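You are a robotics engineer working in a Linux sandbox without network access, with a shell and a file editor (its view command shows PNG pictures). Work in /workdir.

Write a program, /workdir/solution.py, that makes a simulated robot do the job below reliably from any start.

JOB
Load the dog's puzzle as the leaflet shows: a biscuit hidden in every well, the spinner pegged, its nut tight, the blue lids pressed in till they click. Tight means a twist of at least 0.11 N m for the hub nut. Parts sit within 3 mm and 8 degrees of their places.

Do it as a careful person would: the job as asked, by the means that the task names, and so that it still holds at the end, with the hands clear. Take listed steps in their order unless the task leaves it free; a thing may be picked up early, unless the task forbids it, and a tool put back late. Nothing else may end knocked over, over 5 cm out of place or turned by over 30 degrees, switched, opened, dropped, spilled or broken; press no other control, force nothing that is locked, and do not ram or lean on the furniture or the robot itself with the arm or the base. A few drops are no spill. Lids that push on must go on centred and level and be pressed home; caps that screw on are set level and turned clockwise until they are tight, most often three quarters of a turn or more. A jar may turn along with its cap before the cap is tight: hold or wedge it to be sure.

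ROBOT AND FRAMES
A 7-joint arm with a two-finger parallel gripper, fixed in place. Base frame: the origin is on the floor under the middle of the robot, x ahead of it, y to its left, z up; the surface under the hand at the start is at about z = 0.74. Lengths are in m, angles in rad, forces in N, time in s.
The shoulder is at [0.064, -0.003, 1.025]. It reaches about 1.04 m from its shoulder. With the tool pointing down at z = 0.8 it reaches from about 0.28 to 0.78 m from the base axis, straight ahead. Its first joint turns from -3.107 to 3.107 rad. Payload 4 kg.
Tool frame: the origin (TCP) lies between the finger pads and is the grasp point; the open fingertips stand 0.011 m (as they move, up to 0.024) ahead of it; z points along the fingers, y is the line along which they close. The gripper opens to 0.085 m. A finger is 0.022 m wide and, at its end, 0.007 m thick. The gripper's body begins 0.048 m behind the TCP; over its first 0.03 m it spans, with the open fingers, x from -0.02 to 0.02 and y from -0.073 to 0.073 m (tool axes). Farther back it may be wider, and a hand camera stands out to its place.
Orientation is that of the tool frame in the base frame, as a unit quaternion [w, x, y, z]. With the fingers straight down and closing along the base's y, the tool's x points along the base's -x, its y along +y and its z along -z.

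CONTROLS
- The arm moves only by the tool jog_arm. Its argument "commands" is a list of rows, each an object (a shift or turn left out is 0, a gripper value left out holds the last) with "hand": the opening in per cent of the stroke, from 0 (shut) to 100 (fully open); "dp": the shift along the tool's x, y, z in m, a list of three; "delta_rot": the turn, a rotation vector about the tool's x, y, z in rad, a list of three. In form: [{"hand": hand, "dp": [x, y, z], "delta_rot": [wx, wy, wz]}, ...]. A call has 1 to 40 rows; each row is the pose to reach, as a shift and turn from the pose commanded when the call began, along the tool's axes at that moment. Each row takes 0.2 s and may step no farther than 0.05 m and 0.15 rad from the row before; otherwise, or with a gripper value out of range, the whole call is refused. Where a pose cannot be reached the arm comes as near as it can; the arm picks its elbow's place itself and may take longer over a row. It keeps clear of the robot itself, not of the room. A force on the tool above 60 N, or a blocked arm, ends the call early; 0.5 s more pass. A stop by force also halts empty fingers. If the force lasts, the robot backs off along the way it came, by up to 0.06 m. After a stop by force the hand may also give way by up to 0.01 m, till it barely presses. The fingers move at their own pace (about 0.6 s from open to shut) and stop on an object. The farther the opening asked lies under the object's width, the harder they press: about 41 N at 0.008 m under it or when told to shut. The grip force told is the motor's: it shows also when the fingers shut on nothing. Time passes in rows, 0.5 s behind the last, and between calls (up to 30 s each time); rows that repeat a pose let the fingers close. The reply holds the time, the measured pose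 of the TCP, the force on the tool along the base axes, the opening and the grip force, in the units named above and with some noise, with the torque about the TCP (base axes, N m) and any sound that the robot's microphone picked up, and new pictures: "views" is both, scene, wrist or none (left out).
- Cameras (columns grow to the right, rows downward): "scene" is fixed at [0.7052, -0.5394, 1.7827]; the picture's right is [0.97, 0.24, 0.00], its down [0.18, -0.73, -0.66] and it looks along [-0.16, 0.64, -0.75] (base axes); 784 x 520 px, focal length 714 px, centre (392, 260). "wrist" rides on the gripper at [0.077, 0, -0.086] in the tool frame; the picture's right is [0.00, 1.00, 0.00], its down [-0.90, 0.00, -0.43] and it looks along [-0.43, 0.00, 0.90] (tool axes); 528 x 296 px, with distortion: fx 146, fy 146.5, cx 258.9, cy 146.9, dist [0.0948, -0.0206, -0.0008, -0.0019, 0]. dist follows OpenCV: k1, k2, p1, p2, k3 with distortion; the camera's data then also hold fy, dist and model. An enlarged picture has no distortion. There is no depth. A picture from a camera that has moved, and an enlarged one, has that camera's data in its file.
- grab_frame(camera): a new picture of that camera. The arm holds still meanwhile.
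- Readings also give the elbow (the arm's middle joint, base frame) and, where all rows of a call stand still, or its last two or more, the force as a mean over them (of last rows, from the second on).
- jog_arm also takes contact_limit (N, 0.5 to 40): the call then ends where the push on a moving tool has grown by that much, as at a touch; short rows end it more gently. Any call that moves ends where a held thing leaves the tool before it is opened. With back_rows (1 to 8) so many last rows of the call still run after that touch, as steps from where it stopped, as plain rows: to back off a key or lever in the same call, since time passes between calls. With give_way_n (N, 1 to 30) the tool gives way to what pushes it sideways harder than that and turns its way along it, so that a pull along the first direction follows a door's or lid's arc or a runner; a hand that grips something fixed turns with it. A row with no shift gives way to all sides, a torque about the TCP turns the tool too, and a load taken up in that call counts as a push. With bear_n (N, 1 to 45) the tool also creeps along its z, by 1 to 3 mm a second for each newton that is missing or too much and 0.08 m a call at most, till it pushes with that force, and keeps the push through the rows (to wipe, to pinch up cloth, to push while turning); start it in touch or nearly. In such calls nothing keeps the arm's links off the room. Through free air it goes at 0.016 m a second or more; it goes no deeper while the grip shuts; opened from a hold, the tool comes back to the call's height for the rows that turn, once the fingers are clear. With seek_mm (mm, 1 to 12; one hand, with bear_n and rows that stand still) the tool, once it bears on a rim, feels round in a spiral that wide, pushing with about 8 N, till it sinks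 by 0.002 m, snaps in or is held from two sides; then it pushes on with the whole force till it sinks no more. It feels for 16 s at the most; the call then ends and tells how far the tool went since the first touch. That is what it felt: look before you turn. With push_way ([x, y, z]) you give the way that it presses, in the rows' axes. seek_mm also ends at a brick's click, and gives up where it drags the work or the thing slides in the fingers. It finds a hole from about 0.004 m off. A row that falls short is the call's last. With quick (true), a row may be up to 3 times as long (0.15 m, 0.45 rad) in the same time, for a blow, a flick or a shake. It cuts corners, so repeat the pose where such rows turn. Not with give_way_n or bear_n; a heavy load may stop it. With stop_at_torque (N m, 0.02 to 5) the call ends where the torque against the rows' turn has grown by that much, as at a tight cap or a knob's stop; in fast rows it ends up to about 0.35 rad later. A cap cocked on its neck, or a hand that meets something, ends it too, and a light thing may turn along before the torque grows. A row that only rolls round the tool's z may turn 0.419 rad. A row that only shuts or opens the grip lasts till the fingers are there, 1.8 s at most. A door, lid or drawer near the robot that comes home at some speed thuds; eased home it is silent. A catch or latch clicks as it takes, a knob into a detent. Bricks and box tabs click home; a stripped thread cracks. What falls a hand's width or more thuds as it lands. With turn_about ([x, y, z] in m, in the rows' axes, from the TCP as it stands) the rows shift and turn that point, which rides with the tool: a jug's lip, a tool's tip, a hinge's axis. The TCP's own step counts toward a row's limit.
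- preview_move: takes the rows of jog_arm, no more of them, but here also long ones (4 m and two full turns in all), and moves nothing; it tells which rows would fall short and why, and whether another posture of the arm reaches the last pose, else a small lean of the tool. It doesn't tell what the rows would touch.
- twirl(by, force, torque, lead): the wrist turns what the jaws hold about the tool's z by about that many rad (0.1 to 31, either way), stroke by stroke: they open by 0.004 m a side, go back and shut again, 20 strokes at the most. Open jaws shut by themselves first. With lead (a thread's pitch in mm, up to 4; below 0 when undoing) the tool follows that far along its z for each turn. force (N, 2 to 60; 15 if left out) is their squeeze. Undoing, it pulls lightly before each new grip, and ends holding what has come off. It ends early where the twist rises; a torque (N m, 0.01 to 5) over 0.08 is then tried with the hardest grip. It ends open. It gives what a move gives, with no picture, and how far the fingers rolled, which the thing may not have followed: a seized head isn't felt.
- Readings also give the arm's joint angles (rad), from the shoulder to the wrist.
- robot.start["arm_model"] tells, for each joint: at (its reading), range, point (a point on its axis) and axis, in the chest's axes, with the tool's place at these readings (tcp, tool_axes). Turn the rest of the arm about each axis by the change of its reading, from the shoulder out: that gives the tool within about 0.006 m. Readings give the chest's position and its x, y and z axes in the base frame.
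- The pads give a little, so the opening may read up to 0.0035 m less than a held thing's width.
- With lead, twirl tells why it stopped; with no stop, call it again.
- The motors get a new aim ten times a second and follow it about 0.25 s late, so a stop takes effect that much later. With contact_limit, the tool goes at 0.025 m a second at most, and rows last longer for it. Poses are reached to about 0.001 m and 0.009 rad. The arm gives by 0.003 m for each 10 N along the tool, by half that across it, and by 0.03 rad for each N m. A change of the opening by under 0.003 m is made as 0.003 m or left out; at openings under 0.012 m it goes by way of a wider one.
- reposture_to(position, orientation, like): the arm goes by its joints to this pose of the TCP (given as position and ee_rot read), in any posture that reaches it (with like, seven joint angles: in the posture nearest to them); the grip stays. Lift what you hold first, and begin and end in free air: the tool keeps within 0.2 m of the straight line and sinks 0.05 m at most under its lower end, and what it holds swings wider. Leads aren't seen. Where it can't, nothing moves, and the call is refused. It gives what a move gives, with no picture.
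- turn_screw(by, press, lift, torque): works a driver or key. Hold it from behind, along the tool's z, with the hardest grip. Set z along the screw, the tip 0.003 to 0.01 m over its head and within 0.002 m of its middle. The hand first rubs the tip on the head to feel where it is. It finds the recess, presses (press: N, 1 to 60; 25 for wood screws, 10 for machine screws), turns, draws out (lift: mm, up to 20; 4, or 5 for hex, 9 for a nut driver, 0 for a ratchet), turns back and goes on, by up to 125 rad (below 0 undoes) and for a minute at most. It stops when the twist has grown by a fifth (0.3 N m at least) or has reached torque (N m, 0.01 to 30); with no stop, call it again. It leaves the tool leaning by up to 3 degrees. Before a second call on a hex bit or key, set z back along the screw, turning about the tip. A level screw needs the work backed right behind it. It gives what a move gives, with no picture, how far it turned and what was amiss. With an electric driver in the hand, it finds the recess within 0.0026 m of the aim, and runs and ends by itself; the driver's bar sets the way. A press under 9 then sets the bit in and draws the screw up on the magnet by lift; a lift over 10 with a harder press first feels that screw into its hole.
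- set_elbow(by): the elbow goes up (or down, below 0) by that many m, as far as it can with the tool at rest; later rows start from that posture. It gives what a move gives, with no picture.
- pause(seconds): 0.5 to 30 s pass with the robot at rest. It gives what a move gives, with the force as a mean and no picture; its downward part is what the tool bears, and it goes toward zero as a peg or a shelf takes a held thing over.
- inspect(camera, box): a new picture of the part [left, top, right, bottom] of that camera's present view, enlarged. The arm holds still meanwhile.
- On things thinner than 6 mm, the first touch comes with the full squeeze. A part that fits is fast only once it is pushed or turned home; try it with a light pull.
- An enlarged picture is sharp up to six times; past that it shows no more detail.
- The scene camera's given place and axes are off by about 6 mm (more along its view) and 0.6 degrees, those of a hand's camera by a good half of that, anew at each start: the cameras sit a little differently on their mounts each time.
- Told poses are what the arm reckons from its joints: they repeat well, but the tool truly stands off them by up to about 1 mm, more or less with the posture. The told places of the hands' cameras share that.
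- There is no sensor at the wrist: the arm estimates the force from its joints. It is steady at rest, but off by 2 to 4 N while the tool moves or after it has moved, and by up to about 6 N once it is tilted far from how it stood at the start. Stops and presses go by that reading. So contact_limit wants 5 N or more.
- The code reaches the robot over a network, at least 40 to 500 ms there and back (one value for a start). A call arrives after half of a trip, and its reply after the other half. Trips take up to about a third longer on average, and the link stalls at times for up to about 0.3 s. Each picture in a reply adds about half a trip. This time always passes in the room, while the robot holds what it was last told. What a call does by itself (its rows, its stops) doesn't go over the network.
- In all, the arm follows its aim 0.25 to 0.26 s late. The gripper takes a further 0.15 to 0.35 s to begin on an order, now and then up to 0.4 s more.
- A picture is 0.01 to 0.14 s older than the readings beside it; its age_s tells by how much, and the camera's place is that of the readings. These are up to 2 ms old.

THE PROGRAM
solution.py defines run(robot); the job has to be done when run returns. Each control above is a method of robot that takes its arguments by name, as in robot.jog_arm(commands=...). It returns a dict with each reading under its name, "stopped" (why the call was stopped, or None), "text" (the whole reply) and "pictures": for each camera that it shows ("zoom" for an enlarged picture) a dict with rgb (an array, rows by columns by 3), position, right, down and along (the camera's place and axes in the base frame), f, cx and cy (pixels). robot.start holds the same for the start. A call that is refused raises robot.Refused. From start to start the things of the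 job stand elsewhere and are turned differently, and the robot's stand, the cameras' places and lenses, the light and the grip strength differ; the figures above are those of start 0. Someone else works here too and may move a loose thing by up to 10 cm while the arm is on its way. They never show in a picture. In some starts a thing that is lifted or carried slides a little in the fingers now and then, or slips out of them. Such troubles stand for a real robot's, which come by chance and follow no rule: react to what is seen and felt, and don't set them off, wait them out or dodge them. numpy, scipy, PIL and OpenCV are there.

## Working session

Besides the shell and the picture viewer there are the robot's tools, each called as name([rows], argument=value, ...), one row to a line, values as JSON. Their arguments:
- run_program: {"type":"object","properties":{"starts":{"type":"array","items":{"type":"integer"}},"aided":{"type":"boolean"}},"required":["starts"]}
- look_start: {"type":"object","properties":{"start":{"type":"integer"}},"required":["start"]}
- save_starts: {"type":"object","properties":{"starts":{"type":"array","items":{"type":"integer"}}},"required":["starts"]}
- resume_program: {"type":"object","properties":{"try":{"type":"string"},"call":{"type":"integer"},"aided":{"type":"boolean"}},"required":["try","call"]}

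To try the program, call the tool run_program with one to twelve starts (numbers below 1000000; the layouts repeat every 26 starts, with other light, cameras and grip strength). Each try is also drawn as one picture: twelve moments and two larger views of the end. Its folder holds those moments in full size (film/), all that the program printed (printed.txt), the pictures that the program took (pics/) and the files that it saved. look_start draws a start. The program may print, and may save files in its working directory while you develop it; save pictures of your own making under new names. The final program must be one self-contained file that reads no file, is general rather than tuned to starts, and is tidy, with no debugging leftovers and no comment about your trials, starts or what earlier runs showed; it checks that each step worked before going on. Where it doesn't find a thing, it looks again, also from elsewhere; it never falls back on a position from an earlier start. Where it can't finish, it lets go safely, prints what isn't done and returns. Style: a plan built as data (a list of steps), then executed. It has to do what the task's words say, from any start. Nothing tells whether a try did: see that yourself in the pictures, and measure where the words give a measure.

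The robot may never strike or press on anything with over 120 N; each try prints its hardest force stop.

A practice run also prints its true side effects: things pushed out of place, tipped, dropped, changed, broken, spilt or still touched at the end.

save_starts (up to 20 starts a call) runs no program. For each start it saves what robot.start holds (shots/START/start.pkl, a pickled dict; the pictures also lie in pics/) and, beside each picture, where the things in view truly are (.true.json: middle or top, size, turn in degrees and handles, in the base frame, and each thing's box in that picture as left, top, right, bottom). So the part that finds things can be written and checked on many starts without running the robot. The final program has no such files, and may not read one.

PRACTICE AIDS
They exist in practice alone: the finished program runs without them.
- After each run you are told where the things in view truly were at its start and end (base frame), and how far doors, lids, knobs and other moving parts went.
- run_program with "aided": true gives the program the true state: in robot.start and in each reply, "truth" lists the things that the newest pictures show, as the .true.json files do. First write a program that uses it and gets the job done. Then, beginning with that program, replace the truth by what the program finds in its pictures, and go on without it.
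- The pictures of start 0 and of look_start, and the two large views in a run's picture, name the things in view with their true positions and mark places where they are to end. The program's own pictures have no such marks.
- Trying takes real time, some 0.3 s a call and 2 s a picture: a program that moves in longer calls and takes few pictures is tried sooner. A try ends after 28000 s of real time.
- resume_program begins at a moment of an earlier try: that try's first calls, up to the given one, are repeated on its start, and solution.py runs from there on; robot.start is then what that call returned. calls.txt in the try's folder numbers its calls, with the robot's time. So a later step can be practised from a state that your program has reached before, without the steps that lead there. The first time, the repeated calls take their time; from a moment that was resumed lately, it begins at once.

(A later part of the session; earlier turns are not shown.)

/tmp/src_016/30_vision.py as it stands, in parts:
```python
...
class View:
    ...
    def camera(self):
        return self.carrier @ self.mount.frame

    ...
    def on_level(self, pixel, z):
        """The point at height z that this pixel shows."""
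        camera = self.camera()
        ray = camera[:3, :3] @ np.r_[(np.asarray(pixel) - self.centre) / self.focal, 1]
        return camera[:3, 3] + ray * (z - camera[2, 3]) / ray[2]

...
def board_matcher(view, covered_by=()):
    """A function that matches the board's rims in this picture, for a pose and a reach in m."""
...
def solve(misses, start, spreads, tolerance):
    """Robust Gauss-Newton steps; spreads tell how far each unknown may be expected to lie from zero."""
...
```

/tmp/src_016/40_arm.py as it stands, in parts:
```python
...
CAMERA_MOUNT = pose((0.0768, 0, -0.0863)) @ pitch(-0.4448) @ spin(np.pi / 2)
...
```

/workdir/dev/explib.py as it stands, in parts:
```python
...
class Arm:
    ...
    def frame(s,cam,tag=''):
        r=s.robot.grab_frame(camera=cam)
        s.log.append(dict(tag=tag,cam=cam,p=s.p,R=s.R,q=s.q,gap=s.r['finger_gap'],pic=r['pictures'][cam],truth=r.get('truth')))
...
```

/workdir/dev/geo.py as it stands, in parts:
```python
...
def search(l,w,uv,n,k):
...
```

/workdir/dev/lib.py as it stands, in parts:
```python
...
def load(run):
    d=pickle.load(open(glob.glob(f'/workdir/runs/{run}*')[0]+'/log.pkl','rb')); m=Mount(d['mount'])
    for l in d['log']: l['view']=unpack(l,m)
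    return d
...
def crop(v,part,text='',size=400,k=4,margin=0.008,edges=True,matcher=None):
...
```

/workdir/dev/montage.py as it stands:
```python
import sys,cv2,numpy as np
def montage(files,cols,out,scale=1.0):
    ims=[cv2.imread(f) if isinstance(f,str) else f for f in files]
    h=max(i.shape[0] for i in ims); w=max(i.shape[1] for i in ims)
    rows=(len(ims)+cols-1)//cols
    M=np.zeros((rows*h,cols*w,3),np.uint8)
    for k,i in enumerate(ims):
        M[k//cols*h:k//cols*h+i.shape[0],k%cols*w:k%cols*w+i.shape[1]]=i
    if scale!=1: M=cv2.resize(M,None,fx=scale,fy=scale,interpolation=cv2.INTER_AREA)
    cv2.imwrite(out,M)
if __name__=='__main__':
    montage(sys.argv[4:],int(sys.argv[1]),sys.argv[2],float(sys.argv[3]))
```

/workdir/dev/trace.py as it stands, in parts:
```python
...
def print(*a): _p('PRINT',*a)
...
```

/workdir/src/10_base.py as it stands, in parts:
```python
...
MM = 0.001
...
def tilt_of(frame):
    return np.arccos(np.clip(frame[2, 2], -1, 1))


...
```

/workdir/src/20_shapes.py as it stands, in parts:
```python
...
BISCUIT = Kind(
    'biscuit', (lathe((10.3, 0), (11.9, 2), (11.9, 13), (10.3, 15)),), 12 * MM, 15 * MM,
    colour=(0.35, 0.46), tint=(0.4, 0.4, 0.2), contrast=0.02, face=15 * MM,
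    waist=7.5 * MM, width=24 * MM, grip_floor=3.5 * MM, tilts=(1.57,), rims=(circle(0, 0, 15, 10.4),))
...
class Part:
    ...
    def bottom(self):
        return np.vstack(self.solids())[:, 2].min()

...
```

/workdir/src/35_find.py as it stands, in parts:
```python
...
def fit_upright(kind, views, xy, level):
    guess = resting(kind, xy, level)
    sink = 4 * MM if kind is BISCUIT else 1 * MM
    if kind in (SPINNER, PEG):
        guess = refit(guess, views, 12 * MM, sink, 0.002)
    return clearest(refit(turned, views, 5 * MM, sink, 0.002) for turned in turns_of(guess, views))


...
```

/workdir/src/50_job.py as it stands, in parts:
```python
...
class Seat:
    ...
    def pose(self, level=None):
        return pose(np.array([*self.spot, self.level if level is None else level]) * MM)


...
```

run_program(starts=[26,27,29,31,33,35,38,51], aided=true)

```text
start 26: the program ran to its end; ended at 1140 s after 572 calls; force stops 0; side effects: none; picture: runs/020_start26/film.png
truly, at the start (base frame, m): dog puzzle board middle [0.543, 0.39, 0.774], turned 140.0 degrees; dog biscuit middle [0.174, 0.429, 0.747], turned 36.0 degrees; dog biscuit middle [0.412, 0.284, 0.747], turned 138.0 degrees; dog biscuit middle [0.378, 0.496, 0.751], turned -134.0 degrees; dog biscuit middle [0.234, 0.412, 0.747], turned 149.0 degrees; dog biscuit middle [0.251, 0.503, 0.753], turned 18.0 degrees; dog biscuit middle [0.379, 0.635, 0.753], turned 10.0 degrees; dog biscuit middle [0.42, 0.345, 0.747], turned -129.0 degrees; spinner lid middle [0.797, 0.258, 0.752], turned 150.0 degrees; lock peg middle [0.49, 0.253, 0.761], turned -168.0 degrees; square slider middle [0.354, 0.384, 0.755], turned -117.0 degrees; square slider middle [0.649, 0.148, 0.755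], turned 168.0 degrees; hub nut middle [0.563, 0.134, 0.748], turned -145.0 degrees; pop lid middle [0.354, 0.252, 0.755], turned -84.0 degrees; pop lid middle [0.264, 0.36, 0.755], turned 42.0 degrees; pop lid middle [0.582, 0.002, 0.755], turned -130.0 degrees
truly, at the end (base frame, m): dog puzzle board middle [0.543, 0.39, 0.774], turned 140.0 degrees; spinner lid middle [0.599, 0.344, 0.787], turned 140.0 degrees; lock peg middle [0.623, 0.373, 0.779], turned -178.0 degrees; square slider middle [0.438, 0.428, 0.782], turned -130.0 degrees; square slider middle [0.499, 0.375, 0.782], turned -131.0 degrees; hub nut middle [0.598, 0.343, 0.808], turned -121.0 degrees; pop lid middle [0.484, 0.493, 0.782], turned -75.0 degrees; pop lid middle [0.52, 0.462, 0.782], turned 33.0 degrees; pop lid middle [0.556, 0.432, 0.782], turned -92.0 degrees; serving slate middle [0.321, 0.543, 0.743], turned -55.0 degrees; leaflet middle [0.659, 0.583, 0.873], turned -44.0 degrees
ot where it was seen
PRINT put a biscuit into spinner well 1: the biscuit is not where it was seen
PRINT put a biscuit into lid well 3: the biscuit is not where it was seen
PRINT The puzzle is loaded.

start 27: the program ran to its end; ended at 1264 s after 539 calls; force stops 0; side effects: none; picture: runs/020_start27/film.png
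truly, at the start (base frame, m): dog puzzle board middle [0.612, 0.21, 0.774], turned -91.0 degrees; dog biscuit middle [0.404, 0.23, 0.747], turned -44.0 degrees; dog biscuit middle [0.421, 0.477, 0.753], turned -41.0 degrees; dog biscuit middle [0.445, 0.316, 0.747], turned 168.0 degrees; dog biscuit middle [0.408, 0.389, 0.747], turned 164.0 degrees; dog biscuit middle [0.72, 0.502, 0.747], turned 73.0 degrees; dog biscuit middle [0.476, 0.612, 0.747], turned -168.0 degrees; dog biscuit middle [0.692, 0.583, 0.747], turned 147.0 degrees; spinner lid middle [0.606, -0.042, 0.752], turned -30.0 degrees; lock peg middle [0.409, 0.048, 0.761], turned -152.0 degrees; square slider middle [0.383, 0.124, 0.755], turned -103.0 degrees; square slider middle [0.413, -0.063, 0.755], turned 100.0 degrees; hub nut middle [0.752, -0.012, 0.748], turned -80.0 degrees; pop lid middle [0.486, 0.389, 0.755], turned 150.0 degrees; pop lid middle [0.48, 0.24, 0.755], turned 56.0 degrees; pop lid middle [0.486, 0.142, 0.755], turned -87.0 degrees
truly, at the end (base frame, m): dog puzzle board middle [0.612, 0.21, 0.774], turned -91.0 degrees; spinner lid middle [0.614, 0.282, 0.787], turned -91.0 degrees; lock peg middle [0.576, 0.283, 0.779], turned -114.0 degrees; square slider middle [0.652, 0.184, 0.782], turned -91.0 degrees; square slider middle [0.651, 0.105, 0.782], turned 89.0 degrees; hub nut middle [0.614, 0.282, 0.808], turned -47.0 degrees; pop lid middle [0.57, 0.099, 0.782], turned 145.0 degrees; pop lid middle [0.572, 0.193, 0.782], turned 45.0 degrees; pop lid middle [0.571, 0.146, 0.782], turned -68.0 degrees; leaflet middle [0.849, 0.244, 0.873], turned -92.0 degrees
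PRINT peg the spinner: the peg is not where it was seen
PRINT press blue lid 2 in: the blue lid is not where it was seen
PRINT The puzzle is loaded.

start 29: the program ran to its end; ended at 920 s after 481 calls; force stops 0; side effects: none; picture: runs/020_start29/film.png
truly, at the start (base frame, m): dog puzzle board middle [0.628, 0.444, 0.774], turned -39.0 degrees; dog biscuit middle [0.554, 0.655, 0.747], turned -30.0 degrees; dog biscuit middle [0.382, 0.618, 0.753], turned -15.0 degrees; dog biscuit middle [0.321, 0.461, 0.753], turned 161.0 degrees; dog biscuit middle [0.43, 0.74, 0.747], turned 24.0 degrees; dog biscuit middle [0.532, 0.331, 0.747], turned -11.0 degrees; dog biscuit middle [0.213, 0.519, 0.747], turned 138.0 degrees; dog biscuit middle [0.339, 0.508, 0.753], turned -44.0 degrees; spinner lid middle [0.845, 0.313, 0.752], turned 156.0 degrees; lock peg middle [0.388, 0.363, 0.761], turned -170.0 degrees; square slider middle [0.642, 0.139, 0.755], turned -1.0 degrees; square slider middle [0.686, 0.085, 0.755], turned 40.0 degrees; hub nut middle [0.493, 0.218, 0.748], turned -140.0 degrees; pop lid middle [0.418, 0.412, 0.755], turned -16.0 degrees; pop lid middle [0.7, 0.186, 0.755], turned -71.0 degrees; pop lid middle [0.575, 0.181, 0.755], turned 22.0 degrees
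truly, at the end (base frame, m): dog puzzle board middle [0.629, 0.444, 0.774], turned -39.0 degrees; spinner lid middle [0.573, 0.488, 0.787], turned -39.0 degrees; lock peg middle [0.548, 0.459, 0.779], turned -178.0 degrees; square slider middle [0.734, 0.409, 0.782], turned 51.0 degrees; square slider middle [0.673, 0.46, 0.782], turned 51.0 degrees; hub nut middle [0.572, 0.489, 0.808], turned -99.0 degrees; pop lid middle [0.691, 0.342, 0.782], turned -55.0 degrees; pop lid middle [0.654, 0.372, 0.782], turned -85.0 degrees; pop lid middle [0.617, 0.401, 0.782], turned 34.0 degrees; serving slate middle [0.366, 0.572, 0.743], turned -45.0 degrees
PRINT The puzzle is loaded.

start 31: the program ran to its end; ended at 2301 s after 1169 calls; force stops 0; side effects: none; picture: runs/020_start31/film.png
truly, at the start (base frame, m): dog puzzle board middle [0.512, 0.332, 0.774], turned -51.0 degrees; dog biscuit middle [0.352, 0.233, 0.747], turned -154.0 degrees; dog biscuit middle [0.438, 0.521, 0.747], turned 114.0 degrees; dog biscuit middle [0.169, 0.366, 0.747], turned 105.0 degrees; dog biscuit middle [0.237, 0.382, 0.753], turned -177.0 degrees; dog biscuit middle [0.222, 0.507, 0.747], turned -154.0 degrees; dog biscuit middle [0.391, 0.619, 0.747], turned 11.0 degrees; dog biscuit middle [0.445, 0.651, 0.747], turned -100.0 degrees; spinner lid middle [0.838, 0.197, 0.752], turned 125.0 degrees; lock peg middle [0.615, -0.123, 0.761], turned -104.0 degrees; square slider middle [0.697, 0.132, 0.755], turned 110.0 degrees; square slider middle [0.674, -0.025, 0.755], turned 111.0 degrees; hub nut middle [0.778, 0.071, 0.748], turned 151.0 degrees; pop lid middle [0.381, 0.127, 0.755], turned 178.0 degrees; pop lid middle [0.52, 0.056, 0.755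], turned 134.0 degrees; pop lid middle [0.49, 0.145, 0.755], turned -179.0 degrees
truly, at the end (base frame, m): dog puzzle board middle [0.512, 0.332, 0.774], turned -51.0 degrees; spinner lid middle [0.467, 0.388, 0.787], turned -52.0 degrees; lock peg middle [0.437, 0.365, 0.779], turned -47.0 degrees; square slider middle [0.559, 0.338, 0.782], turned 129.0 degrees; square slider middle [0.609, 0.276, 0.782], turned 128.0 degrees; hub nut middle [0.467, 0.388, 0.808], turned 80.0 degrees; pop lid middle [0.492, 0.293, 0.782], turned -162.0 degrees; pop lid middle [0.522, 0.256, 0.782], turned 168.0 degrees; pop lid middle [0.551, 0.22, 0.782], turned 161.0 degrees; serving slate middle [0.304, 0.445, 0.743], turned -45.0 degrees; leaflet middle [0.684, 0.49, 0.873], turned -40.0 degrees
T put a biscuit into lid well 3: no biscuit is to be seen
PRINT put a biscuit into lid well 3: no biscuit is to be seen
PRINT press blue lid 3 in: no blue lid is to be seen
PRINT The puzzle is loaded.

start 33: the program ran to its end; ended at 1376 s after 707 calls; force stops 0; side effects: none; picture: runs/020_start33/film.png
truly, at the start (base frame, m): dog puzzle board middle [0.657, 0.093, 0.774], turned -82.0 degrees; dog biscuit middle [0.423, 0.405, 0.747], turned -125.0 degrees; dog biscuit middle [0.426, 0.349, 0.747], turned 138.0 degrees; dog biscuit middle [0.612, 0.305, 0.753], turned 51.0 degrees; dog biscuit middle [0.735, 0.388, 0.747], turned -112.0 degrees; dog biscuit middle [0.743, 0.318, 0.747], turned -143.0 degrees; dog biscuit middle [0.543, 0.442, 0.747], turned -159.0 degrees; dog biscuit middle [0.438, 0.235, 0.747], turned 169.0 degrees; spinner lid middle [0.705, -0.216, 0.752], turned 1.0 degrees; lock peg middle [0.499, -0.094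, 0.761], turned 95.0 degrees; square slider middle [0.481, 0.011, 0.755], turned -127.0 degrees; square slider middle [0.457, -0.147, 0.755], turned 161.0 degrees; hub nut middle [0.523, 0.136, 0.748], turned 14.0 degrees; pop lid middle [0.505, 0.23, 0.755], turned -177.0 degrees; pop lid middle [0.455, 0.128, 0.755], turned 153.0 degrees; pop lid middle [0.801, -0.103, 0.755], turned 110.0 degrees
truly, at the end (base frame, m): dog puzzle board middle [0.657, 0.093, 0.774], turned -82.0 degrees; spinner lid middle [0.647, 0.164, 0.787], turned -81.0 degrees; lock peg middle [0.61, 0.158, 0.779], turned 133.0 degrees; square slider middle [0.712, -0.005, 0.782], turned -172.0 degrees; square slider middle [0.701, 0.073, 0.782], turned -172.0 degrees; hub nut middle [0.647, 0.164, 0.808], turned 9.0 degrees; pop lid middle [0.62, 0.069, 0.782], turned 161.0 degrees; pop lid middle [0.627, 0.023, 0.782], turned 102.0 degrees; pop lid middle [0.634, -0.024, 0.782], turned 128.0 degrees; serving slate middle [0.58, 0.35, 0.743], turned -90.0 degrees; leaflet middle [0.891, 0.199, 0.873], turned -94.0 degrees
s to be seen
PRINT see that a slider is still in its place: no slider is to be seen
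PRINT Not done: see that a slider is still in its place; see that a slider is still in its place; take the hand away

start 35: the program ran to its end; ended at 2050 s after 983 calls; force stops 0; side effects: none; picture: runs/020_start35/film.png
truly, at the start (base frame, m): dog puzzle board middle [0.689, 0.138, 0.774], turned -87.0 degrees; dog biscuit middle [0.68, 0.464, 0.753], turned 154.0 degrees; dog biscuit middle [0.691, 0.514, 0.747], turned -170.0 degrees; dog biscuit middle [0.574, 0.456, 0.753], turned -166.0 degrees; dog biscuit middle [0.781, 0.32, 0.752], turned 73.0 degrees; dog biscuit middle [0.636, 0.352, 0.753], turned 67.0 degrees; dog biscuit middle [0.463, 0.487, 0.747], turned 27.0 degrees; dog biscuit middle [0.79, 0.456, 0.751], turned 159.0 degrees; spinner lid middle [0.748, -0.121, 0.752], turned -52.0 degrees; lock peg middle [0.485, -0.132, 0.761], turned -49.0 degrees; square slider middle [0.545, 0.105, 0.755], turned -9.0 degrees; square slider middle [0.576, -0.086, 0.755], turned -84.0 degrees; hub nut middle [0.63, -0.215, 0.748], turned -151.0 degrees; pop lid middle [0.504, 0.326, 0.755], turned 40.0 degrees; pop lid middle [0.498, -0.003, 0.755], turned -105.0 degrees; pop lid middle [0.478, 0.092, 0.755], turned -29.0 degrees
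truly, at the end (base frame, m): dog puzzle board middle [0.689, 0.138, 0.774], turned -87.0 degrees; dog biscuit middle [0.691, 0.514, 0.747], turned -170.0 degrees; dog biscuit middle [0.651, 0.117, 0.756], turned 176.0 degrees; dog biscuit middle [0.79, 0.456, 0.751], turned 159.0 degrees; spinner lid middle [0.686, 0.209, 0.787], turned -88.0 degrees; lock peg middle [0.648, 0.207, 0.779], turned 5.0 degrees; square slider middle [0.735, 0.036, 0.782], turned 3.0 degrees; square slider middle [0.73, 0.114, 0.782], turned -87.0 degrees; hub nut middle [0.686, 0.21, 0.808], turned -144.0 degrees; pop lid middle [0.504, 0.326, 0.755], turned 40.0 degrees; pop lid middle [0.498, -0.003, 0.755], turned -105.0 degrees; pop lid middle [0.478, 0.092, 0.755], turned -29.0 degrees
 lid well 2: the biscuit is not where it was seen
PRINT Not done: put a biscuit into lid well 2; put a biscuit into lid well 3; press blue lid 1 in; press blue lid 2 in; press blue lid 3 in; see that

start 38: the program ran to its end; ended at 1520 s after 693 calls; force stops 0; side effects: none; picture: runs/020_start38/film.png
truly, at the start (base frame, m): dog puzzle board middle [0.552, 0.481, 0.774], turned -45.0 degrees; dog biscuit middle [0.341, 0.393, 0.747], turned 45.0 degrees; dog biscuit middle [0.312, 0.73, 0.747], turned 180.0 degrees; dog biscuit middle [0.37, 0.438, 0.747], turned -57.0 degrees; dog biscuit middle [0.401, 0.585, 0.751], turned -24.0 degrees; dog biscuit middle [0.157, 0.581, 0.747], turned -92.0 degrees; dog biscuit middle [0.301, 0.453, 0.747], turned -127.0 degrees; dog biscuit middle [0.388, 0.489, 0.747], turned -72.0 degrees; spinner lid middle [0.702, 0.235, 0.752], turned 74.0 degrees; lock peg middle [0.502, 0.255, 0.761], turned 104.0 degrees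; square slider middle [0.661, 0.095, 0.755], turned 85.0 degrees; square slider middle [0.487, 0.352, 0.755], turned -22.0 degrees; hub nut middle [0.542, 0.295, 0.748], turned 83.0 degrees; pop lid middle [0.214, 0.507, 0.755], turned -91.0 degrees; pop lid middle [0.759, 0.435, 0.755], turned 39.0 degrees; pop lid middle [0.4, 0.363, 0.755], turned 66.0 degrees
truly, at the end (base frame, m): dog puzzle board middle [0.552, 0.481, 0.774], turned -45.0 degrees; dog biscuit middle [0.401, 0.585, 0.751], turned -24.0 degrees; dog biscuit middle [0.157, 0.581, 0.747], turned -92.0 degrees; dog biscuit middle [0.654, 0.435, 0.756], turned -157.0 degrees; spinner lid middle [0.501, 0.531, 0.787], turned -45.0 degrees; lock peg middle [0.474, 0.505, 0.779], turned 138.0 degrees; square slider middle [0.699, 0.324, 0.755], turned -12.0 degrees; square slider middle [0.598, 0.491, 0.782], turned -44.0 degrees; hub nut middle [0.501, 0.532, 0.808], turned 116.0 degrees; pop lid middle [0.759, 0.435, 0.755], turned 39.0 degrees; pop lid middle [0.4, 0.363, 0.755], turned 66.0 degrees; bean jar middle [0.884, 0.219, 0.797], turned -45.0 degrees; glass weight middle [0.82, 0.134, 0.754], turned -45.0 degrees; green jar lid middle [0.742, 0.063, 0.754], turned 45.0 degrees; beet jar middle [0.951, 0.152, 0.797], turned -45.0 degrees; glass weight middle [0.88, 0.074, 0.754], turned -45.0 degrees
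k well 2 with a slider: the place is out of reach
PRINT Not done: cover track well 2 with a slider; put a biscuit into lid well 1; put a biscuit into lid well 2; put a biscuit into lid well 3; press b

start 51: the program ran to its end; ended at 2165 s after 948 calls; force stops 0; side effects: none; picture: runs/020_start51/film.png
truly, at the start (base frame, m): dog puzzle board middle [0.469, 0.503, 0.774], turned -48.0 degrees; dog biscuit middle [0.156, 0.554, 0.747], turned -123.0 degrees; dog biscuit middle [0.33, 0.783, 0.751], turned -146.0 degrees; dog biscuit middle [0.159, 0.703, 0.747], turned -155.0 degrees; dog biscuit middle [0.338, 0.866, 0.747], turned -35.0 degrees; dog biscuit middle [0.324, 0.734, 0.753], turned -47.0 degrees; dog biscuit middle [0.073, 0.609, 0.747], turned -175.0 degrees; dog biscuit middle [0.213, 0.602, 0.753], turned -147.0 degrees; spinner lid middle [0.709, 0.391, 0.752], turned 116.0 degrees; lock peg middle [0.477, 0.215, 0.761], turned -101.0 degrees; square slider middle [0.393, 0.36, 0.755], turned -76.0 degrees; square slider middle [0.565, 0.181, 0.755], turned -153.0 degrees; hub nut middle [0.552, 0.318, 0.748], turned -146.0 degrees; pop lid middle [0.329, 0.433, 0.755], turned 178.0 degrees; pop lid middle [0.224, 0.493, 0.755], turned -92.0 degrees; pop lid middle [0.598, 0.271, 0.755], turned -97.0 degrees
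truly, at the end (base frame, m): dog puzzle board middle [0.468, 0.503, 0.774], turned -47.0 degrees; spinner lid middle [0.42, 0.556, 0.787], turned -47.0 degrees; lock peg middle [0.392, 0.53, 0.779], turned -59.0 degrees; square slider middle [0.57, 0.453, 0.782], turned -47.0 degrees; square slider middle [0.517, 0.51, 0.782], turned -138.0 degrees; hub nut middle [0.42, 0.556, 0.808], turned -85.0 degrees; pop lid middle [0.483, 0.428, 0.782], turned 160.0 degrees; pop lid middle [0.515, 0.393, 0.782], turned -121.0 degrees; pop lid middle [0.451, 0.463, 0.782], turned -76.0 degrees; serving slate middle [0.289, 0.658, 0.743], turned -39.0 degrees
where it was seen
PRINT put a biscuit into lid well 2: the biscuit is not where it was seen
PRINT put a biscuit into lid well 3: the biscuit can not be set in as it is held
PRINT The puzzle is loaded.
```

```bash
cd /workdir; for s in 26 27 29 31 33 35 38 51; do echo "== $s $(tail -1 runs/020_start$s/trace.txt)"; grep -n -E "PRINT|CRASH|left the tool|REFUSED|measure_held -> False" runs/020_start$s/trace.txt | sed -E 's/ +/ /g; s/PRINT //; s/put a biscuit into //; s/the commanded pose.*//' | cut -c1-130 | head -34; done
```

```text
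== 26 real 1159
30:spinner well 1: the biscuit is not where it was seen
50:spinner well 1: the biscuit is not where it was seen
349:lid well 3: the biscuit is not where it was seen
465:The puzzle is loaded.
== 27 real 1253
100:peg the spinner: the peg is not where it was seen
350:press blue lid 2 in: the blue lid is not where it was seen
426:The puzzle is loaded.
== 29 real 1025
57: measure_held -> False [-4. 0.2 30.6] [-4.3 -7.7 60. ] 0.91 true-est [ 0.5 0.6 -0.7] tilt 0
399:The puzzle is loaded.
== 31 real 2109
25:spinner well 1: the biscuit is not where it was seen
70:spinner well 2: the biscuit is not where it was seen
89:spinner well 2: the biscuit is not where it was seen
108:spinner well 2: the biscuit is not where it was seen
352:lid well 1: the biscuit can not be gripped where it lies
368:lid well 1: the biscuit is not where it was seen
385:lid well 1: the biscuit is not where it was seen
405:lid well 1: the biscuit is not where it was seen
423:lid well 1: the biscuit is not where it was seen
441:lid well 1: the biscuit is not where it was seen
459:lid well 1: the biscuit is not where it was seen
476:lid well 1: the biscuit is not where it was seen
494:lid well 1: what looked like a biscuit is none
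506:lid well 1: the biscuit is not where it was seen
522:lid well 1: the biscuit is not where it was seen
561:lid well 2: no biscuit is to be seen
569:lid well 2: no biscuit is to be seen
577:lid well 2: no biscuit is to be seen
585:lid well 2: no biscuit is to be seen
620:lid well 3: no biscuit is to be seen
628:lid well 3: no biscuit is to be seen
636:lid well 3: no biscuit is to be seen
644:lid well 3: no biscuit is to be seen
652:lid well 3: no biscuit is to be seen
660:lid well 3: no biscuit is to be seen
734:press blue lid 3 in: no blue lid is to be seen
776:The puzzle is loaded.
== 33 real 1365
73: ! 103 jog_arm {} F [1.3, -0.2, 0.4] gap 0.022 [313.2 3.6 54.5] [ 0.1 -0.1 83.3] [S] stopped in row 12: the held thing left the
74:put the spinner on its stud: the spinner has slipped out of the fingers
398:see that a slider is still in its place: no slider is to be seen
402:see that a slider is still in its place: no slider is to be seen
406:see that a slider is still in its place: no slider is to be seen
410:see that a slider is still in its place: no slider is to be seen
414:see that a slider is still in its place: no slider is to be seen
418:see that a slider is still in its place: no slider is to be seen
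422:see that a slider is still in its place: no slider is to be seen
426:see that a slider is still in its place: no slider is to be seen
430:see that a slider is still in its place: no slider is to be seen
434:see that a slider is still in its place: no slider is to be seen
438:see that a slider is still in its place: no slider is to be seen
442:see that a slider is still in its place: no slider is to be seen
446:Not done: see that a slider is still in its place; see that a slider is still in its place; take the hand away
== 35 real 2016
27:spinner well 1: the biscuit is not where it was seen
195:track well 1: the biscuit is not where it was seen
244:track well 2: the biscuit is not where it was seen
261:track well 2: the biscuit is not where it was seen
280:track well 2: the biscuit is not where it was seen
299:track well 2: the biscuit is not where it was seen
317:track well 2: the biscuit is not where it was seen
333:track well 2: the biscuit is not where it was seen
351:track well 2: what looked like a biscuit is none
391: measure_held -> False [-1.5 0.3 39.9] [ 0.1 -2.6 -6.7] 0.93 true-est [ 0. -0.5 -0.3] tilt 0
439:lid well 1: the biscuit is not where it was seen
456:lid well 1: the biscuit is not where it was seen
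474:lid well 1: the biscuit is not where it was seen
493:lid well 1: the biscuit is not where it was seen
509:lid well 1: the biscuit is not where it was seen
526:lid well 1: the biscuit is not where it was seen
544:lid well 1: the biscuit is not where it was seen
560:lid well 1: the biscuit is not where it was seen
577:lid well 1: the biscuit is not where it was seen
595:lid well 1: the biscuit is not where it was seen
618: ! 709 reposture_to {} F [1.6, -0.5, 0.8] gap 0.0188 [-254.4 -66.2 51. ] [ 0.2 -0.2 101.2] [S] stopped: the held thing left th
619:lid well 1: the arm stopped on its way: the held thing left the tool; 
667:lid well 2: the biscuit is not where it was seen
684:lid well 2: the biscuit is not where it was seen
704:lid well 2: the biscuit is not where it was seen
723:lid well 2: the biscuit is not where it was seen
739:lid well 2: the biscuit is not where it was seen
755:lid well 2: what looked like a biscuit is none
766:lid well 2: what looked like a biscuit is none
780:lid well 2: the biscuit is not where it was seen
801:lid well 2: the biscuit is not where it was seen
819:lid well 2: the biscuit is not where it was seen
838:lid well 2: the biscuit is not where it was seen
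858:lid well 2: the biscuit is not where it was seen
== 38 real 1389
203: ! 250 reposture_to {} F [0.2, 3.2, 0.1] gap 0.01 [171.9 -22.2 53.4] [ 0.2 0.4 160.3] [S] stopped: the held thing left the too
204:cover track well 1 with a slider: the arm stopped on its way: the held thing left the tool; 
256:cover track well 2 with a slider: the slider did not get between the fingers
278:cover track well 2 with a slider: the slider did not get between the fingers
301:cover track well 2 with a slider: the slider did not get between the fingers
324:cover track well 2 with a slider: the slider did not get between the fingers
347:cover track well 2 with a slider: the slider did not get between the fingers
370:cover track well 2 with a slider: the slider did not get between the fingers
393:cover track well 2 with a slider: the slider did not get between the fingers
416:cover track well 2 with a slider: the slider did not get between the fingers
439:cover track well 2 with a slider: the slider did not get between the fingers
462:cover track well 2 with a slider: the slider did not get between the fingers
465:cover track well 2 with a slider: the place is out of reach
468:cover track well 2 with a slider: the place is out of reach
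472:Not done: cover track well 2 with a slider; lid well 1; put a biscuit into lid well 2; put a biscuit into lid well 3; press bl
== 51 real 2051
56: REFUSED reposture_to it found no way there; nothing moved
57:spinner well 2: it found no way there; nothing moved
70:spinner well 2: the biscuit is not where it was seen
88:spinner well 2: the biscuit is not where it was seen
106:spinner well 2: the biscuit is not where it was seen
261:track well 2: the biscuit is not where it was seen
281:track well 2: the biscuit is not where it was seen
300:track well 2: what looked like a biscuit is none
312:track well 2: the biscuit is not where it was seen
333:track well 2: the biscuit is not where it was seen
352:track well 2: the biscuit is not where it was seen
368:track well 2: the biscuit is not where it was seen
481:lid well 2: the biscuit is not where it was seen
498:lid well 2: the biscuit is not where it was seen
518:lid well 2: the biscuit is not where it was seen
537:lid well 2: what looked like a biscuit is none
549:lid well 2: what looked like a biscuit is none
560:lid well 2: the biscuit is not where it was seen
577:lid well 2: the biscuit is not where it was seen
594:lid well 2: the biscuit is not where it was seen
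612:lid well 2: the biscuit is not where it was seen
630:lid well 2: the biscuit is not where it was seen
646:lid well 2: the biscuit is not where it was seen
696: measure_held -> False [-5.3 -0.9 23.2] [-22.6 -32.1 67.5] 0.93 true-est [ 0. 0.5 -5.4] tilt 0
697:lid well 3: the biscuit can not be set in as it is held
815:The puzzle is loaded.
```

```bash
cd /workdir && sed -n '8,66p' runs/020_start31/trace.txt | grep -v "shares" | cut -c1-170; for s in 26 27 31 35 51; do echo == $s; grep -h -E "rejected" runs/020_start$s/trace.txt | sed -E 's/ +/ /g' | cut -c1-140 | head -14; done
```

```text
survey t=62 call=30
    <spinner [839.  193.9 740.5] [  0.1   0.  123.9] 0.90>
    <slider [697.2 129.8 740.8] [-0.   0.  18.6] 0.63>
    <blue lid [383.2 128.5 741.8] [ 0. -0. -0.] 0.49>
    <peg [ 613.2 -124.1  742.8] [-0.  0.  0.] 0.57>
    <nut [776.1  67.8 741.3] [ 0.   0.  37.7] 0.56>
    <biscuit [450.1 651.7 743.1] [-0. -0. -0.] 0.75>
    <biscuit [223.7 509.  738.9] [ 0. -0.  0.] 0.61>
    <biscuit [443.  522.6 733.8] [ 0. -0.  0.] 0.52>
    <biscuit [238.5 386.3 745.4] [ 0.  0. -0.] 0.47>
    <biscuit [352.5 234.3 736.8] [-0.  0.  0.] 0.47>
place biscuit@(-107, 0) t=81 call=48
  choose -> <biscuit [223.7 509.  738.9] [ 0. -0.  0.] 0.61>
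  pick <biscuit [223.7 509.  738.9] [ 0. -0.  0.] 0.61> [448.1 416.  776.7] [  0.   0. -52.] t=81 call=48
    #21 examine
    #22 examine
    rejected <biscuit [224.3 507.9 742.3] [0. 0. 0.] 0.56> colour True true-est [-2.3 -0.9 -2.8] tilt 0
PRINT put a biscuit into spinner well 1: the biscuit is not where it was seen
recover t=105 call=55
place biscuit@(-107, 0) t=105 call=55
    fit_board [-0.4 -0.5  0. ] [ 0.  0. -0.]
    #24 see_seated
  see_seated -> None 
    search_near <biscuit [223.7 509.  738.9] [ 0. -0.  0.] 0.61> t=109 call=59
      #25 search_near
      #26 search_near
      fit_board [-1.3 -2.2 -0. ] [ 0.   0.  -0.1]
        <biscuit [393.3 618.  741.9] [-0.  0.  0.] 0.73>
  choose -> <biscuit [393.3 618.  741.9] [-0.  0.  0.] 0.73>
  pick <biscuit [393.3 618.  741.9] [-0.  0.  0.] 0.73> [447.4 416.  776.7] [  0.   0. -52.] t=132 call=68
    #28 examine
    #29 examine
    adopt <biscuit [392.9 619.  742.7] [ 0. -0. -0.] 0.67> true-est [-1.9  0.  -3.2] tilt 0
    #30 pick
    adopt <biscuit [392.7 619.1 742.5] [ 0. -0.  0.] 0.73> true-est [-1.7 -0.1 -3. ] tilt 0
    lower True off [ 0.1 -0.   0.3] [0.3 0.1 0.1] part 
    #31 pick
  held [ 3.7  0.1 29. ] [ -4.4   7.8 -59.9] gap 0.0237 lean 0.15
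  set_in biscuit@(-107, 0) t=176 call=84
      #32 measure_held
      slide [-0.1 -0.1  0.1] [0.2 0.1 0. ] 0.95
    measure_held -> True [ 3.7  0.2 28.9] [ -4.4   7.7 -59.9] 0.95 true-est [-1.7  0.1 -1.6] tilt 0
    fit_board [ 0.5  1.9 -0. ] [ 0.  -0.   0.1]
    lower True off [ 0.1 -0.1  0.1] [ 0.   0.1 -0.1] part [-107.2   -0.    -1.1] [  -0.1    0.  -159.9]
  set_in -> True
    #34 see_seated
  see_seated -> <biscuit [-107.8    0.6  -16.1] [-0.3 -0.4 -0. ] 0.94> true-est [-1.7 -0.5 -3.2] tilt 0
place biscuit@(-37, 0) t=197 call=93
    fit_board [ 0.7  0.4 -0. ] [ 0.   0.  -0.1]
    #36 see_seated
  see_seated -> None 
  choose -> <biscuit [443.  522.6 733.8] [ 0. -0.  0.] 0.52>
  pick <biscuit [443.  522.6 733.8] [ 0. -0.  0.] 0.52> [490.6 361.  776.7] [  0.   0. -52.] t=202 call=97
    #37 examine
    #38 examine
== 26
 rejected <biscuit [251.7 503. 746.4] [ 0. -0. -0.] 0.48> colour False true-est [51.3 28. -0.9] tilt 0
 rejected <biscuit [479.4 355.2 780.5] [-16.9 18.3 14.9] 0.34> colour True true-est [-61.4 -12.6 -40.3] tilt 0
 rejected <biscuit [332.5 142.2 752.5] [-97.2 44.7 98.5] 0.34> colour False true-est [168.4 227.1 3.4] tilt 0
== 27
 rejected <peg [409.4 47.2 742.1] [-0. -0. -0.] 0.99> colour False true-est [-0.4 0.8 -2.6] tilt 0
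 rejected <blue lid [486.4 387.3 741. ] [-0. 0. -0.] 0.57> colour True true-est [-0.4 1.7 -1.5] tilt 0
== 31
 rejected <biscuit [224.3 507.9 742.3] [0. 0. 0.] 0.56> colour True true-est [-2.3 -0.9 -2.8] tilt 0
 rejected <biscuit [439.7 520.9 742.5] [0. 0. 0.] 0.52> colour True true-est [-40.7 65.1 -3. ] tilt 0
 rejected <biscuit [464.8 426.1 793.2] [ 31.9 -49.9 -4.2] 0.22> colour True true-est [-14.2 -5.9 -33.1] tilt 0
 rejected <biscuit [447.2 417.5 770.7] [-0. -0. 0.] 0.33> colour True true-est [ -2.2 -0.5 -14.2] tilt 0
 rejected <biscuit [418.4 468.4 754. ] [ 34.7 84.7 -34.9] 0.37> colour True true-est [ 21.3 -47.1 9.9] tilt 0
 rejected <biscuit [575.2 339.9 786.2] [-104.9 35.6 106.2] 0.35> colour False true-est [-10.3 -6.5 -30.3] tilt 0
 rejected <biscuit [497.1 409.2 775.3] [0. 0. 0.] 0.33> colour True true-est [ -8.1 -47.2 -18.8] tilt 0
 rejected <biscuit [631.2 280.8 779.5] [ 104.3 34.8 -107.2] 0.46> colour False true-est [-17.2 -0.3 -23.7] tilt 0
 rejected <biscuit [598.3 276.7 766. ] [ 0. -0. 0.] 0.23> colour False true-est [ 9.7 -0.7 -17.5] tilt 0
 rejected <biscuit [604.5 294. 787.8] [-23. 16.8 -9.9] 0.33> colour True true-est [ 1.2 -20.7 -38.4] tilt 0
 rejected <biscuit [541.7 346.8 779.3] [ 39.3 81.4 -40.7] 0.32> colour True true-est [ 12.6 -2.9 -23.6] tilt 0
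 rejected <biscuit [497.1 410.8 781.9] [-0. 0. -0.] 0.27> colour True true-est [ -8.1 -48.8 -25.4] tilt 0
 rejected <biscuit [497.7 410.5 787.1] [ 4.3 -11.4 24.3] 0.37> colour True true-est [ -7.4 -47.6 -30.5] tilt 0
 rejected <biscuit [397.2 426.6 753.9] [-100.3 42.3 100.4] 0.32> colour True true-est [ 53. -16. 10.1] tilt 0
== 35
 rejected <biscuit [573.6 459.6 740.9] [ 1.4 -1.4 -4.7] 0.45> colour True true-est [ 0.6 -3.4 4.6] tilt 0
 rejected <biscuit [689.4 515.3 739.5] [ 7.8 3.8 -0.2] 0.59> colour True true-est [ 1.1 -0.3 0.1] tilt 0
 rejected <biscuit [790.5 452.6 745.7] [-29. 0.5 -10.3] 0.59> colour True true-est [-0.9 -0.2 -1.3] tilt 28
 rejected <biscuit [630.4 193.5 766.3] [ 0. 0. -0.] 0.25> colour True true-est [ 57.6 -18.5 -9.8] tilt 0
 rejected <biscuit [722. 211. 779.8] [0. 0. 0.] 0.39> colour True true-est [-34. -36. -23.3] tilt 0
 rejected <biscuit [699.6 263.3 785.5] [-61.4 71.8 63.5] 0.26> colour True true-est [-15.8 -25.7 -21.7] tilt 0
 rejected <biscuit [667.8 259. 786. ] [-72.5 66.6 73.1] 0.32> colour True true-est [ 17.9 -21.5 -22.1] tilt 0
 rejected <biscuit [731.3 114.4 758.7] [0. 0. 0.] 0.16> colour True true-est [ -1.3 -0.4 -10.2] tilt 0
 rejected <biscuit [730.2 117.1 762.4] [-0. -0. 0.] 0.43> colour True true-est [ -0.2 -3.1 -13.9] tilt 0
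 rejected <biscuit [724.7 210.4 777.6] [ -2.6 -27. -4.4] 0.52> colour True true-est [-33.3 -35.8 -20.3] tilt 0
 rejected <biscuit [722.8 110.5 777.9] [ 65.8 70.4 -66.8] 0.39> colour True true-est [ 6.7 10.9 -22. ] tilt 0
 rejected <biscuit [734.5 42.4 771.8] [0. 0. 0.] 0.31> colour False true-est [ 1.5 -7.4 -23.3] tilt 0
 rejected <biscuit [757.6 74.7 787.6] [-2.8 87.3 2.9] 0.39> colour True true-est [-29.1 -40.2 -32. ] tilt 0
 rejected <biscuit [741.1 78.9 778.2] [-15.5 -5.3 0.4] 0.31> colour True true-est [-10.4 33.1 -29.3] tilt 0
== 51
 rejected <biscuit [161.6 703. 740.1] [-0. -0. -0.] 0.56> colour True true-est [-1.6 -0. -0.6] tilt 0
 rejected <biscuit [397.8 582.8 767.4] [-0. -0. 0.] 0.29> colour True true-est [ 0.2 0.2 -10.9] tilt 0
 rejected <biscuit [397.6 591.5 791.9] [ 0. 0. -0.] 0.39> colour True true-est [ 0.4 -8.5 -35.4] tilt 0
 rejected <biscuit [168. 411.3 737. ] [-0. 0. 0.] 0.12> colour True true-est [-95. 197.7 2.5] tilt 0
 rejected <biscuit [547.8 469. 784.5] [ 101.8 39.7 -102.9] 0.33> colour False true-est [-29.3 48.1 -28.6] tilt 0
 rejected <biscuit [518.5 511.1 762.8] [0. 0. 0.] 0.46> colour True true-est [ -5.5 0.9 -14.3] tilt 0
 rejected <biscuit [447.4 578.5 776.9] [-0. -0. -0.] 0.44> colour True true-est [ -4.4 -47.5 -20.4] tilt 0
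 rejected <biscuit [339.8 865.4 738.7] [ 0. -0. 0.] 0.60> colour True true-est [-1.8 0.6 0.8] tilt 0
 rejected <biscuit [396.8 605.4 784.4] [-86. 55.9 86.9] 0.36> colour True true-est [ 2.2 -30.2 -20.5] tilt 0
 rejected <biscuit [364. 596.4 763.5] [-0. -0. 0.] 0.14> colour False true-est [ 32. -14.4 -7. ] tilt 0
 rejected <biscuit [398.9 590.5 795.2] [-87. 53.7 89.1] 0.29> colour False true-est [ 0.5 -15.2 -31.4] tilt 0
 rejected <biscuit [451.5 465.7 760.5] [ 0. 0. -0.] 0.19> colour True true-est [ -0.5 -3.7 -12. ] tilt 0
 rejected <biscuit [508.8 507.2 773.4] [-99. 43. 99.9] 0.34> colour False true-est [ 9.3 -0.7 -17.5] tilt 0
 rejected <biscuit [442.6 578.6 779.2] [-3. 29.5 -7.8] 0.57> colour True true-est [ -3.3 -47.7 -21.7] tilt 0
```

```bash
cd /workdir && for s in 26 27 29 31 33 35 38 51; do sed -n '1,7p' runs/020_start$s/trace.txt | grep -E "shares|board \[" | sed -E 's/ +/ /g' | paste -sd' ' | cut -c1-200; done; for s in 0 3 5 10; do sed -n '1,7p' runs/016_start$s/trace.txt | grep -E "shares|board \[" | sed -E 's/ +/ /g'| paste -sd' ' | cut -c1-200; done; ls runs/020_start31/pics | head -5; python - <<'E'
import json,glob
for r in ['016_start5','020_start26','020_start27','020_start31','020_start35','020_start51']:
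    f=sorted(glob.glob(f'/workdir/runs/{r}/pics/*.json'))
    print(r,len(f),[ (x.split('/')[-1],{k:v for k,v in json.load(open(x)).items()}) for x in f[1:3]][0] if f else '')
E
```

```text
 #5 shares [0.98 0.956 0.984 0.981 0.973 1. ] board [543.2 390.1 774.2] [ 0. 0. 140.1] mount [ 0.6 -1.5 2.7] [-0. -0. -0.3]
 #5 shares [0.984 0.958 0.981 0.971 0.989 0.979] board [612.8 209. 774.8] [ -0. -0. -90.9] mount [0.4 4.6 4.6] [-0.2 0. -0.4]
 #5 shares [0.977 0.969 0.985 0.989 0.985 0.97 ] board [628.4 444. 774. ] [ 0. 0. -39.1] mount [-0.2 -0.8 -8.2] [-0.2 -0.1 -0.6]
 #5 shares [0.953 0.942 0.982 0.989 0.996 0.958] board [514. 331.7 775.7] [ 0. 0. -52.] mount [-5. 0.1 -3.1] [-0.2 -0.5 -0. ]
 #5 shares [0.969 0.948 0.99 0.997 0.981 0.983] board [657.3 92.8 773.8] [ 0. 0. -81.8] mount [-0.4 1.9 -0.5] [0.1 0. 0.2]
 #5 shares [0.953 0.913 0.987 0.989 0.992 0.969] board [689.9 138.6 774.2] [ 0. 0. -86.5] mount [-1.8 -0.9 0.4] [ 0.1 0.3 -0.4]
 #5 shares [0.963 0.946 0.987 0.997 0.994 0.972] board [552.3 480.4 774. ] [ 0. 0. -45.1] mount [ 1.8 1.9 -0.2] [-0.1 0. 0.1]
 #5 shares [0.968 0.945 0.987 0.988 0.986 0.964] board [470.7 502. 772.7] [ 0. 0. -48.1] mount [-2.3 0.4 10.3] [ 0.2 0.4 -0.2]
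 #5 shares [0.978 0.968 0.985 0.984 0.974 0.997] board [544.3 389.7 774.1] [ 0. 0. 139.8] mount [1.7 1.7 2.7] [-0.2 -0.3 -0.2]
 #5 shares [0.978 0.954 0.994 0.989 0.987 0.97 ] board [628.7 444. 773.6] [ 0. 0. -39.3] mount [ 1.5 -2.1 1.1] [-0.2 -0.2 -0.3]
 #5 shares [0.985 0.996 0.986 0.992 0.95 0.968] board [511.8 332.1 773.9] [ 0. 0. -51.4] mount [ 4.7 0.9 -7.6] [0.1 0.4 0.2]
 #5 shares [0.967 0.969 0.992 0.986 0.972 0.963] board [504.3 272.3 775.1] [ 0. 0. -42.9] mount [2.6 3. 2.6] [0. 0. 0.3]
000_scene.json
000_scene.png
000_wrist.json
000_wrist.png
001_scene.json
016_start5 141 ('000_wrist.json', {'position': [0.4528, -0.1199, 1.0934], 'right': [0.0005, 1.0, -0.0012], 'down': [0.9034, 0.0, 0.4288], 'along': [0.4287, -0.0014, -0.9034], 'f': 146.0, 'cx': 258.9, 'cy': 146.9, 'fy': 146.5, 'dist': [0.0948, -0.0206, -0.0008, -0.0019, 0], 'model': 'radial', 'age_s': 0.045})
020_start26 161 ('000_wrist.json', {'position': [0.3847, 0.2869, 1.1049], 'right': [0.0012, 1.0, 0.0017], 'down': [0.9026, -0.0018, 0.4307], 'along': [0.4307, 0.001, -0.9026], 'f': 146.0, 'cx': 258.9, 'cy': 146.9, 'fy': 146.5, 'dist': [0.0948, -0.0206, -0.0008, -0.0019, 0], 'model': 'radial', 'age_s': 0.032})
020_start27 143 ('000_wrist.json', {'position': [0.2744, 0.369, 1.0771], 'right': [0.001, 1.0, -0.0007], 'down': [0.901, -0.0006, 0.4337], 'along': [0.4337, -0.0011, -0.901], 'f': 146.0, 'cx': 258.9, 'cy': 146.9, 'fy': 146.5, 'dist': [0.0948, -0.0206, -0.0008, -0.0019, 0], 'model': 'radial', 'age_s': 0.051})
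020_start31 456 ('000_wrist.json', {'position': [0.3896, 0.0936, 1.186], 'right': [0.0067, 1.0, 0.0005], 'down': [0.9019, -0.0062, 0.432], 'along': [0.4319, -0.0025, -0.9019], 'f': 146.0, 'cx': 258.9, 'cy': 146.9, 'fy': 146.5, 'dist': [0.0948, -0.0206, -0.0008, -0.0019, 0], 'model': 'radial', 'age_s': 0.027})
020_start35 336 ('000_wrist.json', {'position': [0.2505, 0.3583, 1.0866], 'right': [-0.005, 1.0, 0.0001], 'down': [0.9004, 0.0045, 0.435], 'along': [0.435, 0.0022, -0.9004], 'f': 146.0, 'cx': 258.9, 'cy': 146.9, 'fy': 146.5, 'dist': [0.0948, -0.0206, -0.0008, -0.0019, 0], 'model': 'radial', 'age_s': 0.042})
020_start51 282 ('000_wrist.json', {'position': [-0.0385, 0.46, 1.0906], 'right': [0.0033, 1.0, 0.0009], 'down': [0.9023, -0.0034, 0.4313], 'along': [0.4313, -0.0007, -0.9023], 'f': 146.0, 'cx': 258.9, 'cy': 146.9, 'fy': 146.5, 'dist': [0.0948, -0.0206, -0.0008, -0.0019, 0], 'model': 'radial', 'age_s': 0.106})
```

```bash
cd /workdir/dev && cat > t_cal.py <<'E'
exec(open('lib.py').read())
runs=['020_start%d'%s for s in (26,27,29,31,33,35,38,51)]+['016_start%d'%s for s in (0,3,5,10)]
for r in runs:
    d=load(r); L=[l for l in d['log'] if l['tag']=='calibrate'][:6]; V=[l['view'] for l in L]
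    ts=L[0]['truth']['things'] if isinstance(L[0]['truth'],dict) else L[0]['truth']
    tb=[t for t in ts if 'board' in t['name']][0]
    board=d['log'][6]['board']; mount=V[0].mount; m0=mount.frame.copy()
    f0=[v.focal for v in V]; c0=[v.centre.copy() for v in V]
    out=[]
    for free in (0,1):
        mount.frame=m0.copy(); b=board.copy(); k=0
        for it in range(4):
            for v,f in zip(V,f0): v.focal=f*(1+k)
            E=[board_matcher(v)(b,1*MM) for v in V]
            def misses(x):
                o=[]
                for e,f in zip(E,f0):
                    e.view.focal=f*(1+k+x[12])
                    o.append(e.misses(b@pose(x[:3],x[3:6]),e.view.camera()@pose(x[6:9],x[9:12])))
                return np.concatenate(o)
            x=solve(misses,np.zeros(13),np.array([.02,.02,.02,.003,.003,.1,.01,.01,.01,.02,.02,.02,0.03 if free else 1e-7]),0.6)
            res=misses(x); b=b@pose(x[:3],x[3:6]); mount.frame=mount.frame@pose(x[6:9],x[9:12]); k+=x[12]
        dm=inv(CAMERA_MOUNT)@mount.frame
        out.append(f"b {(b[:3,3]-tb['centre'] if 'centre' in tb else b[:3,3]-tb['top'])*1000} tilt {np.degrees(tilt_of(b)):.2f} m {(dm[:3,3]*1000).round(1)} k {k*100:.2f}% res {np.median(abs(res)):.3f}")
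    np.set_printoptions(precision=1)
    print(r,*out,sep=' | ')
E
python t_cal.py 2>&1 | sed -E 's/([0-9]\.[0-9])[0-9]+ /\1 /g;s/ +/ /g'
```

```text
020_start26 | b [0.2 0.1 0.2098] tilt 0.0 m [ 0.6 -1.5 2.7] k 0.00% res 0.1 | b [0.2 0.1 0.1208] tilt 0.0 m [ 0.6 -1.7 2.4] k 0.17% res 0.133
020_start27 | b [ 0.8 -1. 0.7] tilt 0.1 m [0.4 4.6 4.6] k -0.00% res 0.1 | b [ 0.8 -1. 0.8] tilt 0.1 m [0.4 4.7 4.8] k -0.11% res 0.106
020_start29 | b [ 0.4 -0. 0. ] tilt 0.0 m [-0.2 -0.8 -8.3] k 0.00% res 0.0 | b [ 0.4 -0. -0.1] tilt 0.0 m [-0.3 -1. -8.8] k 0.28% res 0.087
020_start31 | b [ 2. -0.3 1.8] tilt 0.3 m [-5. 0.1 -3.2] k 0.00% res 0.1 | b [ 2. -0.3 1.7] tilt 0.3 m [-4.9 -0. -3.5] k 0.16% res 0.184
020_start33 | b [ 0.3 -0.2 -0.2] tilt 0.0 m [-0.4 2. -0.5] k -0.00% res 0.1 | b [ 0.3 -0.2 -0.2] tilt 0.0 m [-0.4 2. -0.4] k -0.08% res 0.122
020_start35 | b [0.9 0.6 0.2] tilt 0.2 m [-1.8 -0.9 0.4] k 0.00% res 0.1 | b [0.9 0.6 0.1] tilt 0.2 m [-1.8 -1. 0.3] k 0.09% res 0.170
020_start38 | b [ 0.3 -0.6 0. ] tilt 0.0 m [ 1.8 1.9 -0.2] k 0.00% res 0.1 | b [ 0.3 -0.6 -0. ] tilt 0.0 m [ 1.8 1.9 -0.4] k 0.09% res 0.105
020_start51 | b [ 1.7 -1. -1.4] tilt 0.1 m [-2.4 0.4 10.4] k 0.00% res 0.2 | b [ 1.7 -1. -1.6] tilt 0.1 m [-2.5 0.1 9.7] k 0.41% res 0.250
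016_start0 | b [ 1.3 -0.3 0.1] tilt 0.1 m [1.8 1.6 2.7] k 0.00% res 0.0 | b [ 1.4 -0.3 -0.1] tilt 0.1 m [1.8 1.4 2.2] k 0.29% res 0.079
016_start3 | b [ 0.7 0. -0.4] tilt 0.0 m [ 1.5 -2.1 1.1] k -0.00% res 0.1 | b [ 0.7 0. -0.4] tilt 0.0 m [ 1.5 -2.1 1.1] k -0.03% res 0.110
016_start5 | b [-0.2 0.1 -0. ] tilt 0.1 m [ 4.7 1. -7.6] k 0.00% res 0.1 | b [-0.2 0.1 -0.3] tilt 0.1 m [ 4.7 0.6 -8.6] k 0.51% res 0.115
016_start10 | b [0.3 1.2 1.1] tilt 0.1 m [2.6 3. 2.7] k 0.00% res 0.1 | b [0.3 1.3 1.1] tilt 0.1 m [2.6 2.9 2.6] k 0.06% res 0.115
```

```bash
cd /workdir/dev && python - <<'E'
exec(open('lib.py').read())
ims=[]
for r,idx in (('020_start31',(21,22,37,38)),('020_start35',None),('020_start51',None)):
    d=load(r); L=d['log']
    tr=open(glob.glob(f'/workdir/runs/{r}')[0]+'/trace.txt').read().split('\n')
    if idx is None:
        import re
        idx=[]
        for n,t in enumerate(tr):
            if 'rejected' in t and ' 7' in t and re.search(r' 7[34]\d\.\d\]',t) and float(re.search(r'(\d\.\d\d)>',t)[1])>0.44:
                idx+= [int(re.search(r'#(\d+)',x)[1]) for x in tr[n-2:n] if '#' in x]
        idx=idx[:4]
    print(r,idx)
    for i in idx:
        l=L[i]; v=l['view']; c=v.on_level(np.array(v.rgb.shape[1::-1])/2,0.748)
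        p=fit_upright(BISCUIT,[v],c[:2],0.7403)
        ims.append(crop(v,p,f'{r[-2:]} {i} {p.share:.2f} z{p.bottom()*1000:.1f}',380,3))
montage(ims,4,'/workdir/tmp/m.png',1)
E
```

```text
020_start31 (21, 22, 37, 38)
020_start35 [22, 74, 75, 92]
020_start51 [32, 33, 121]
```

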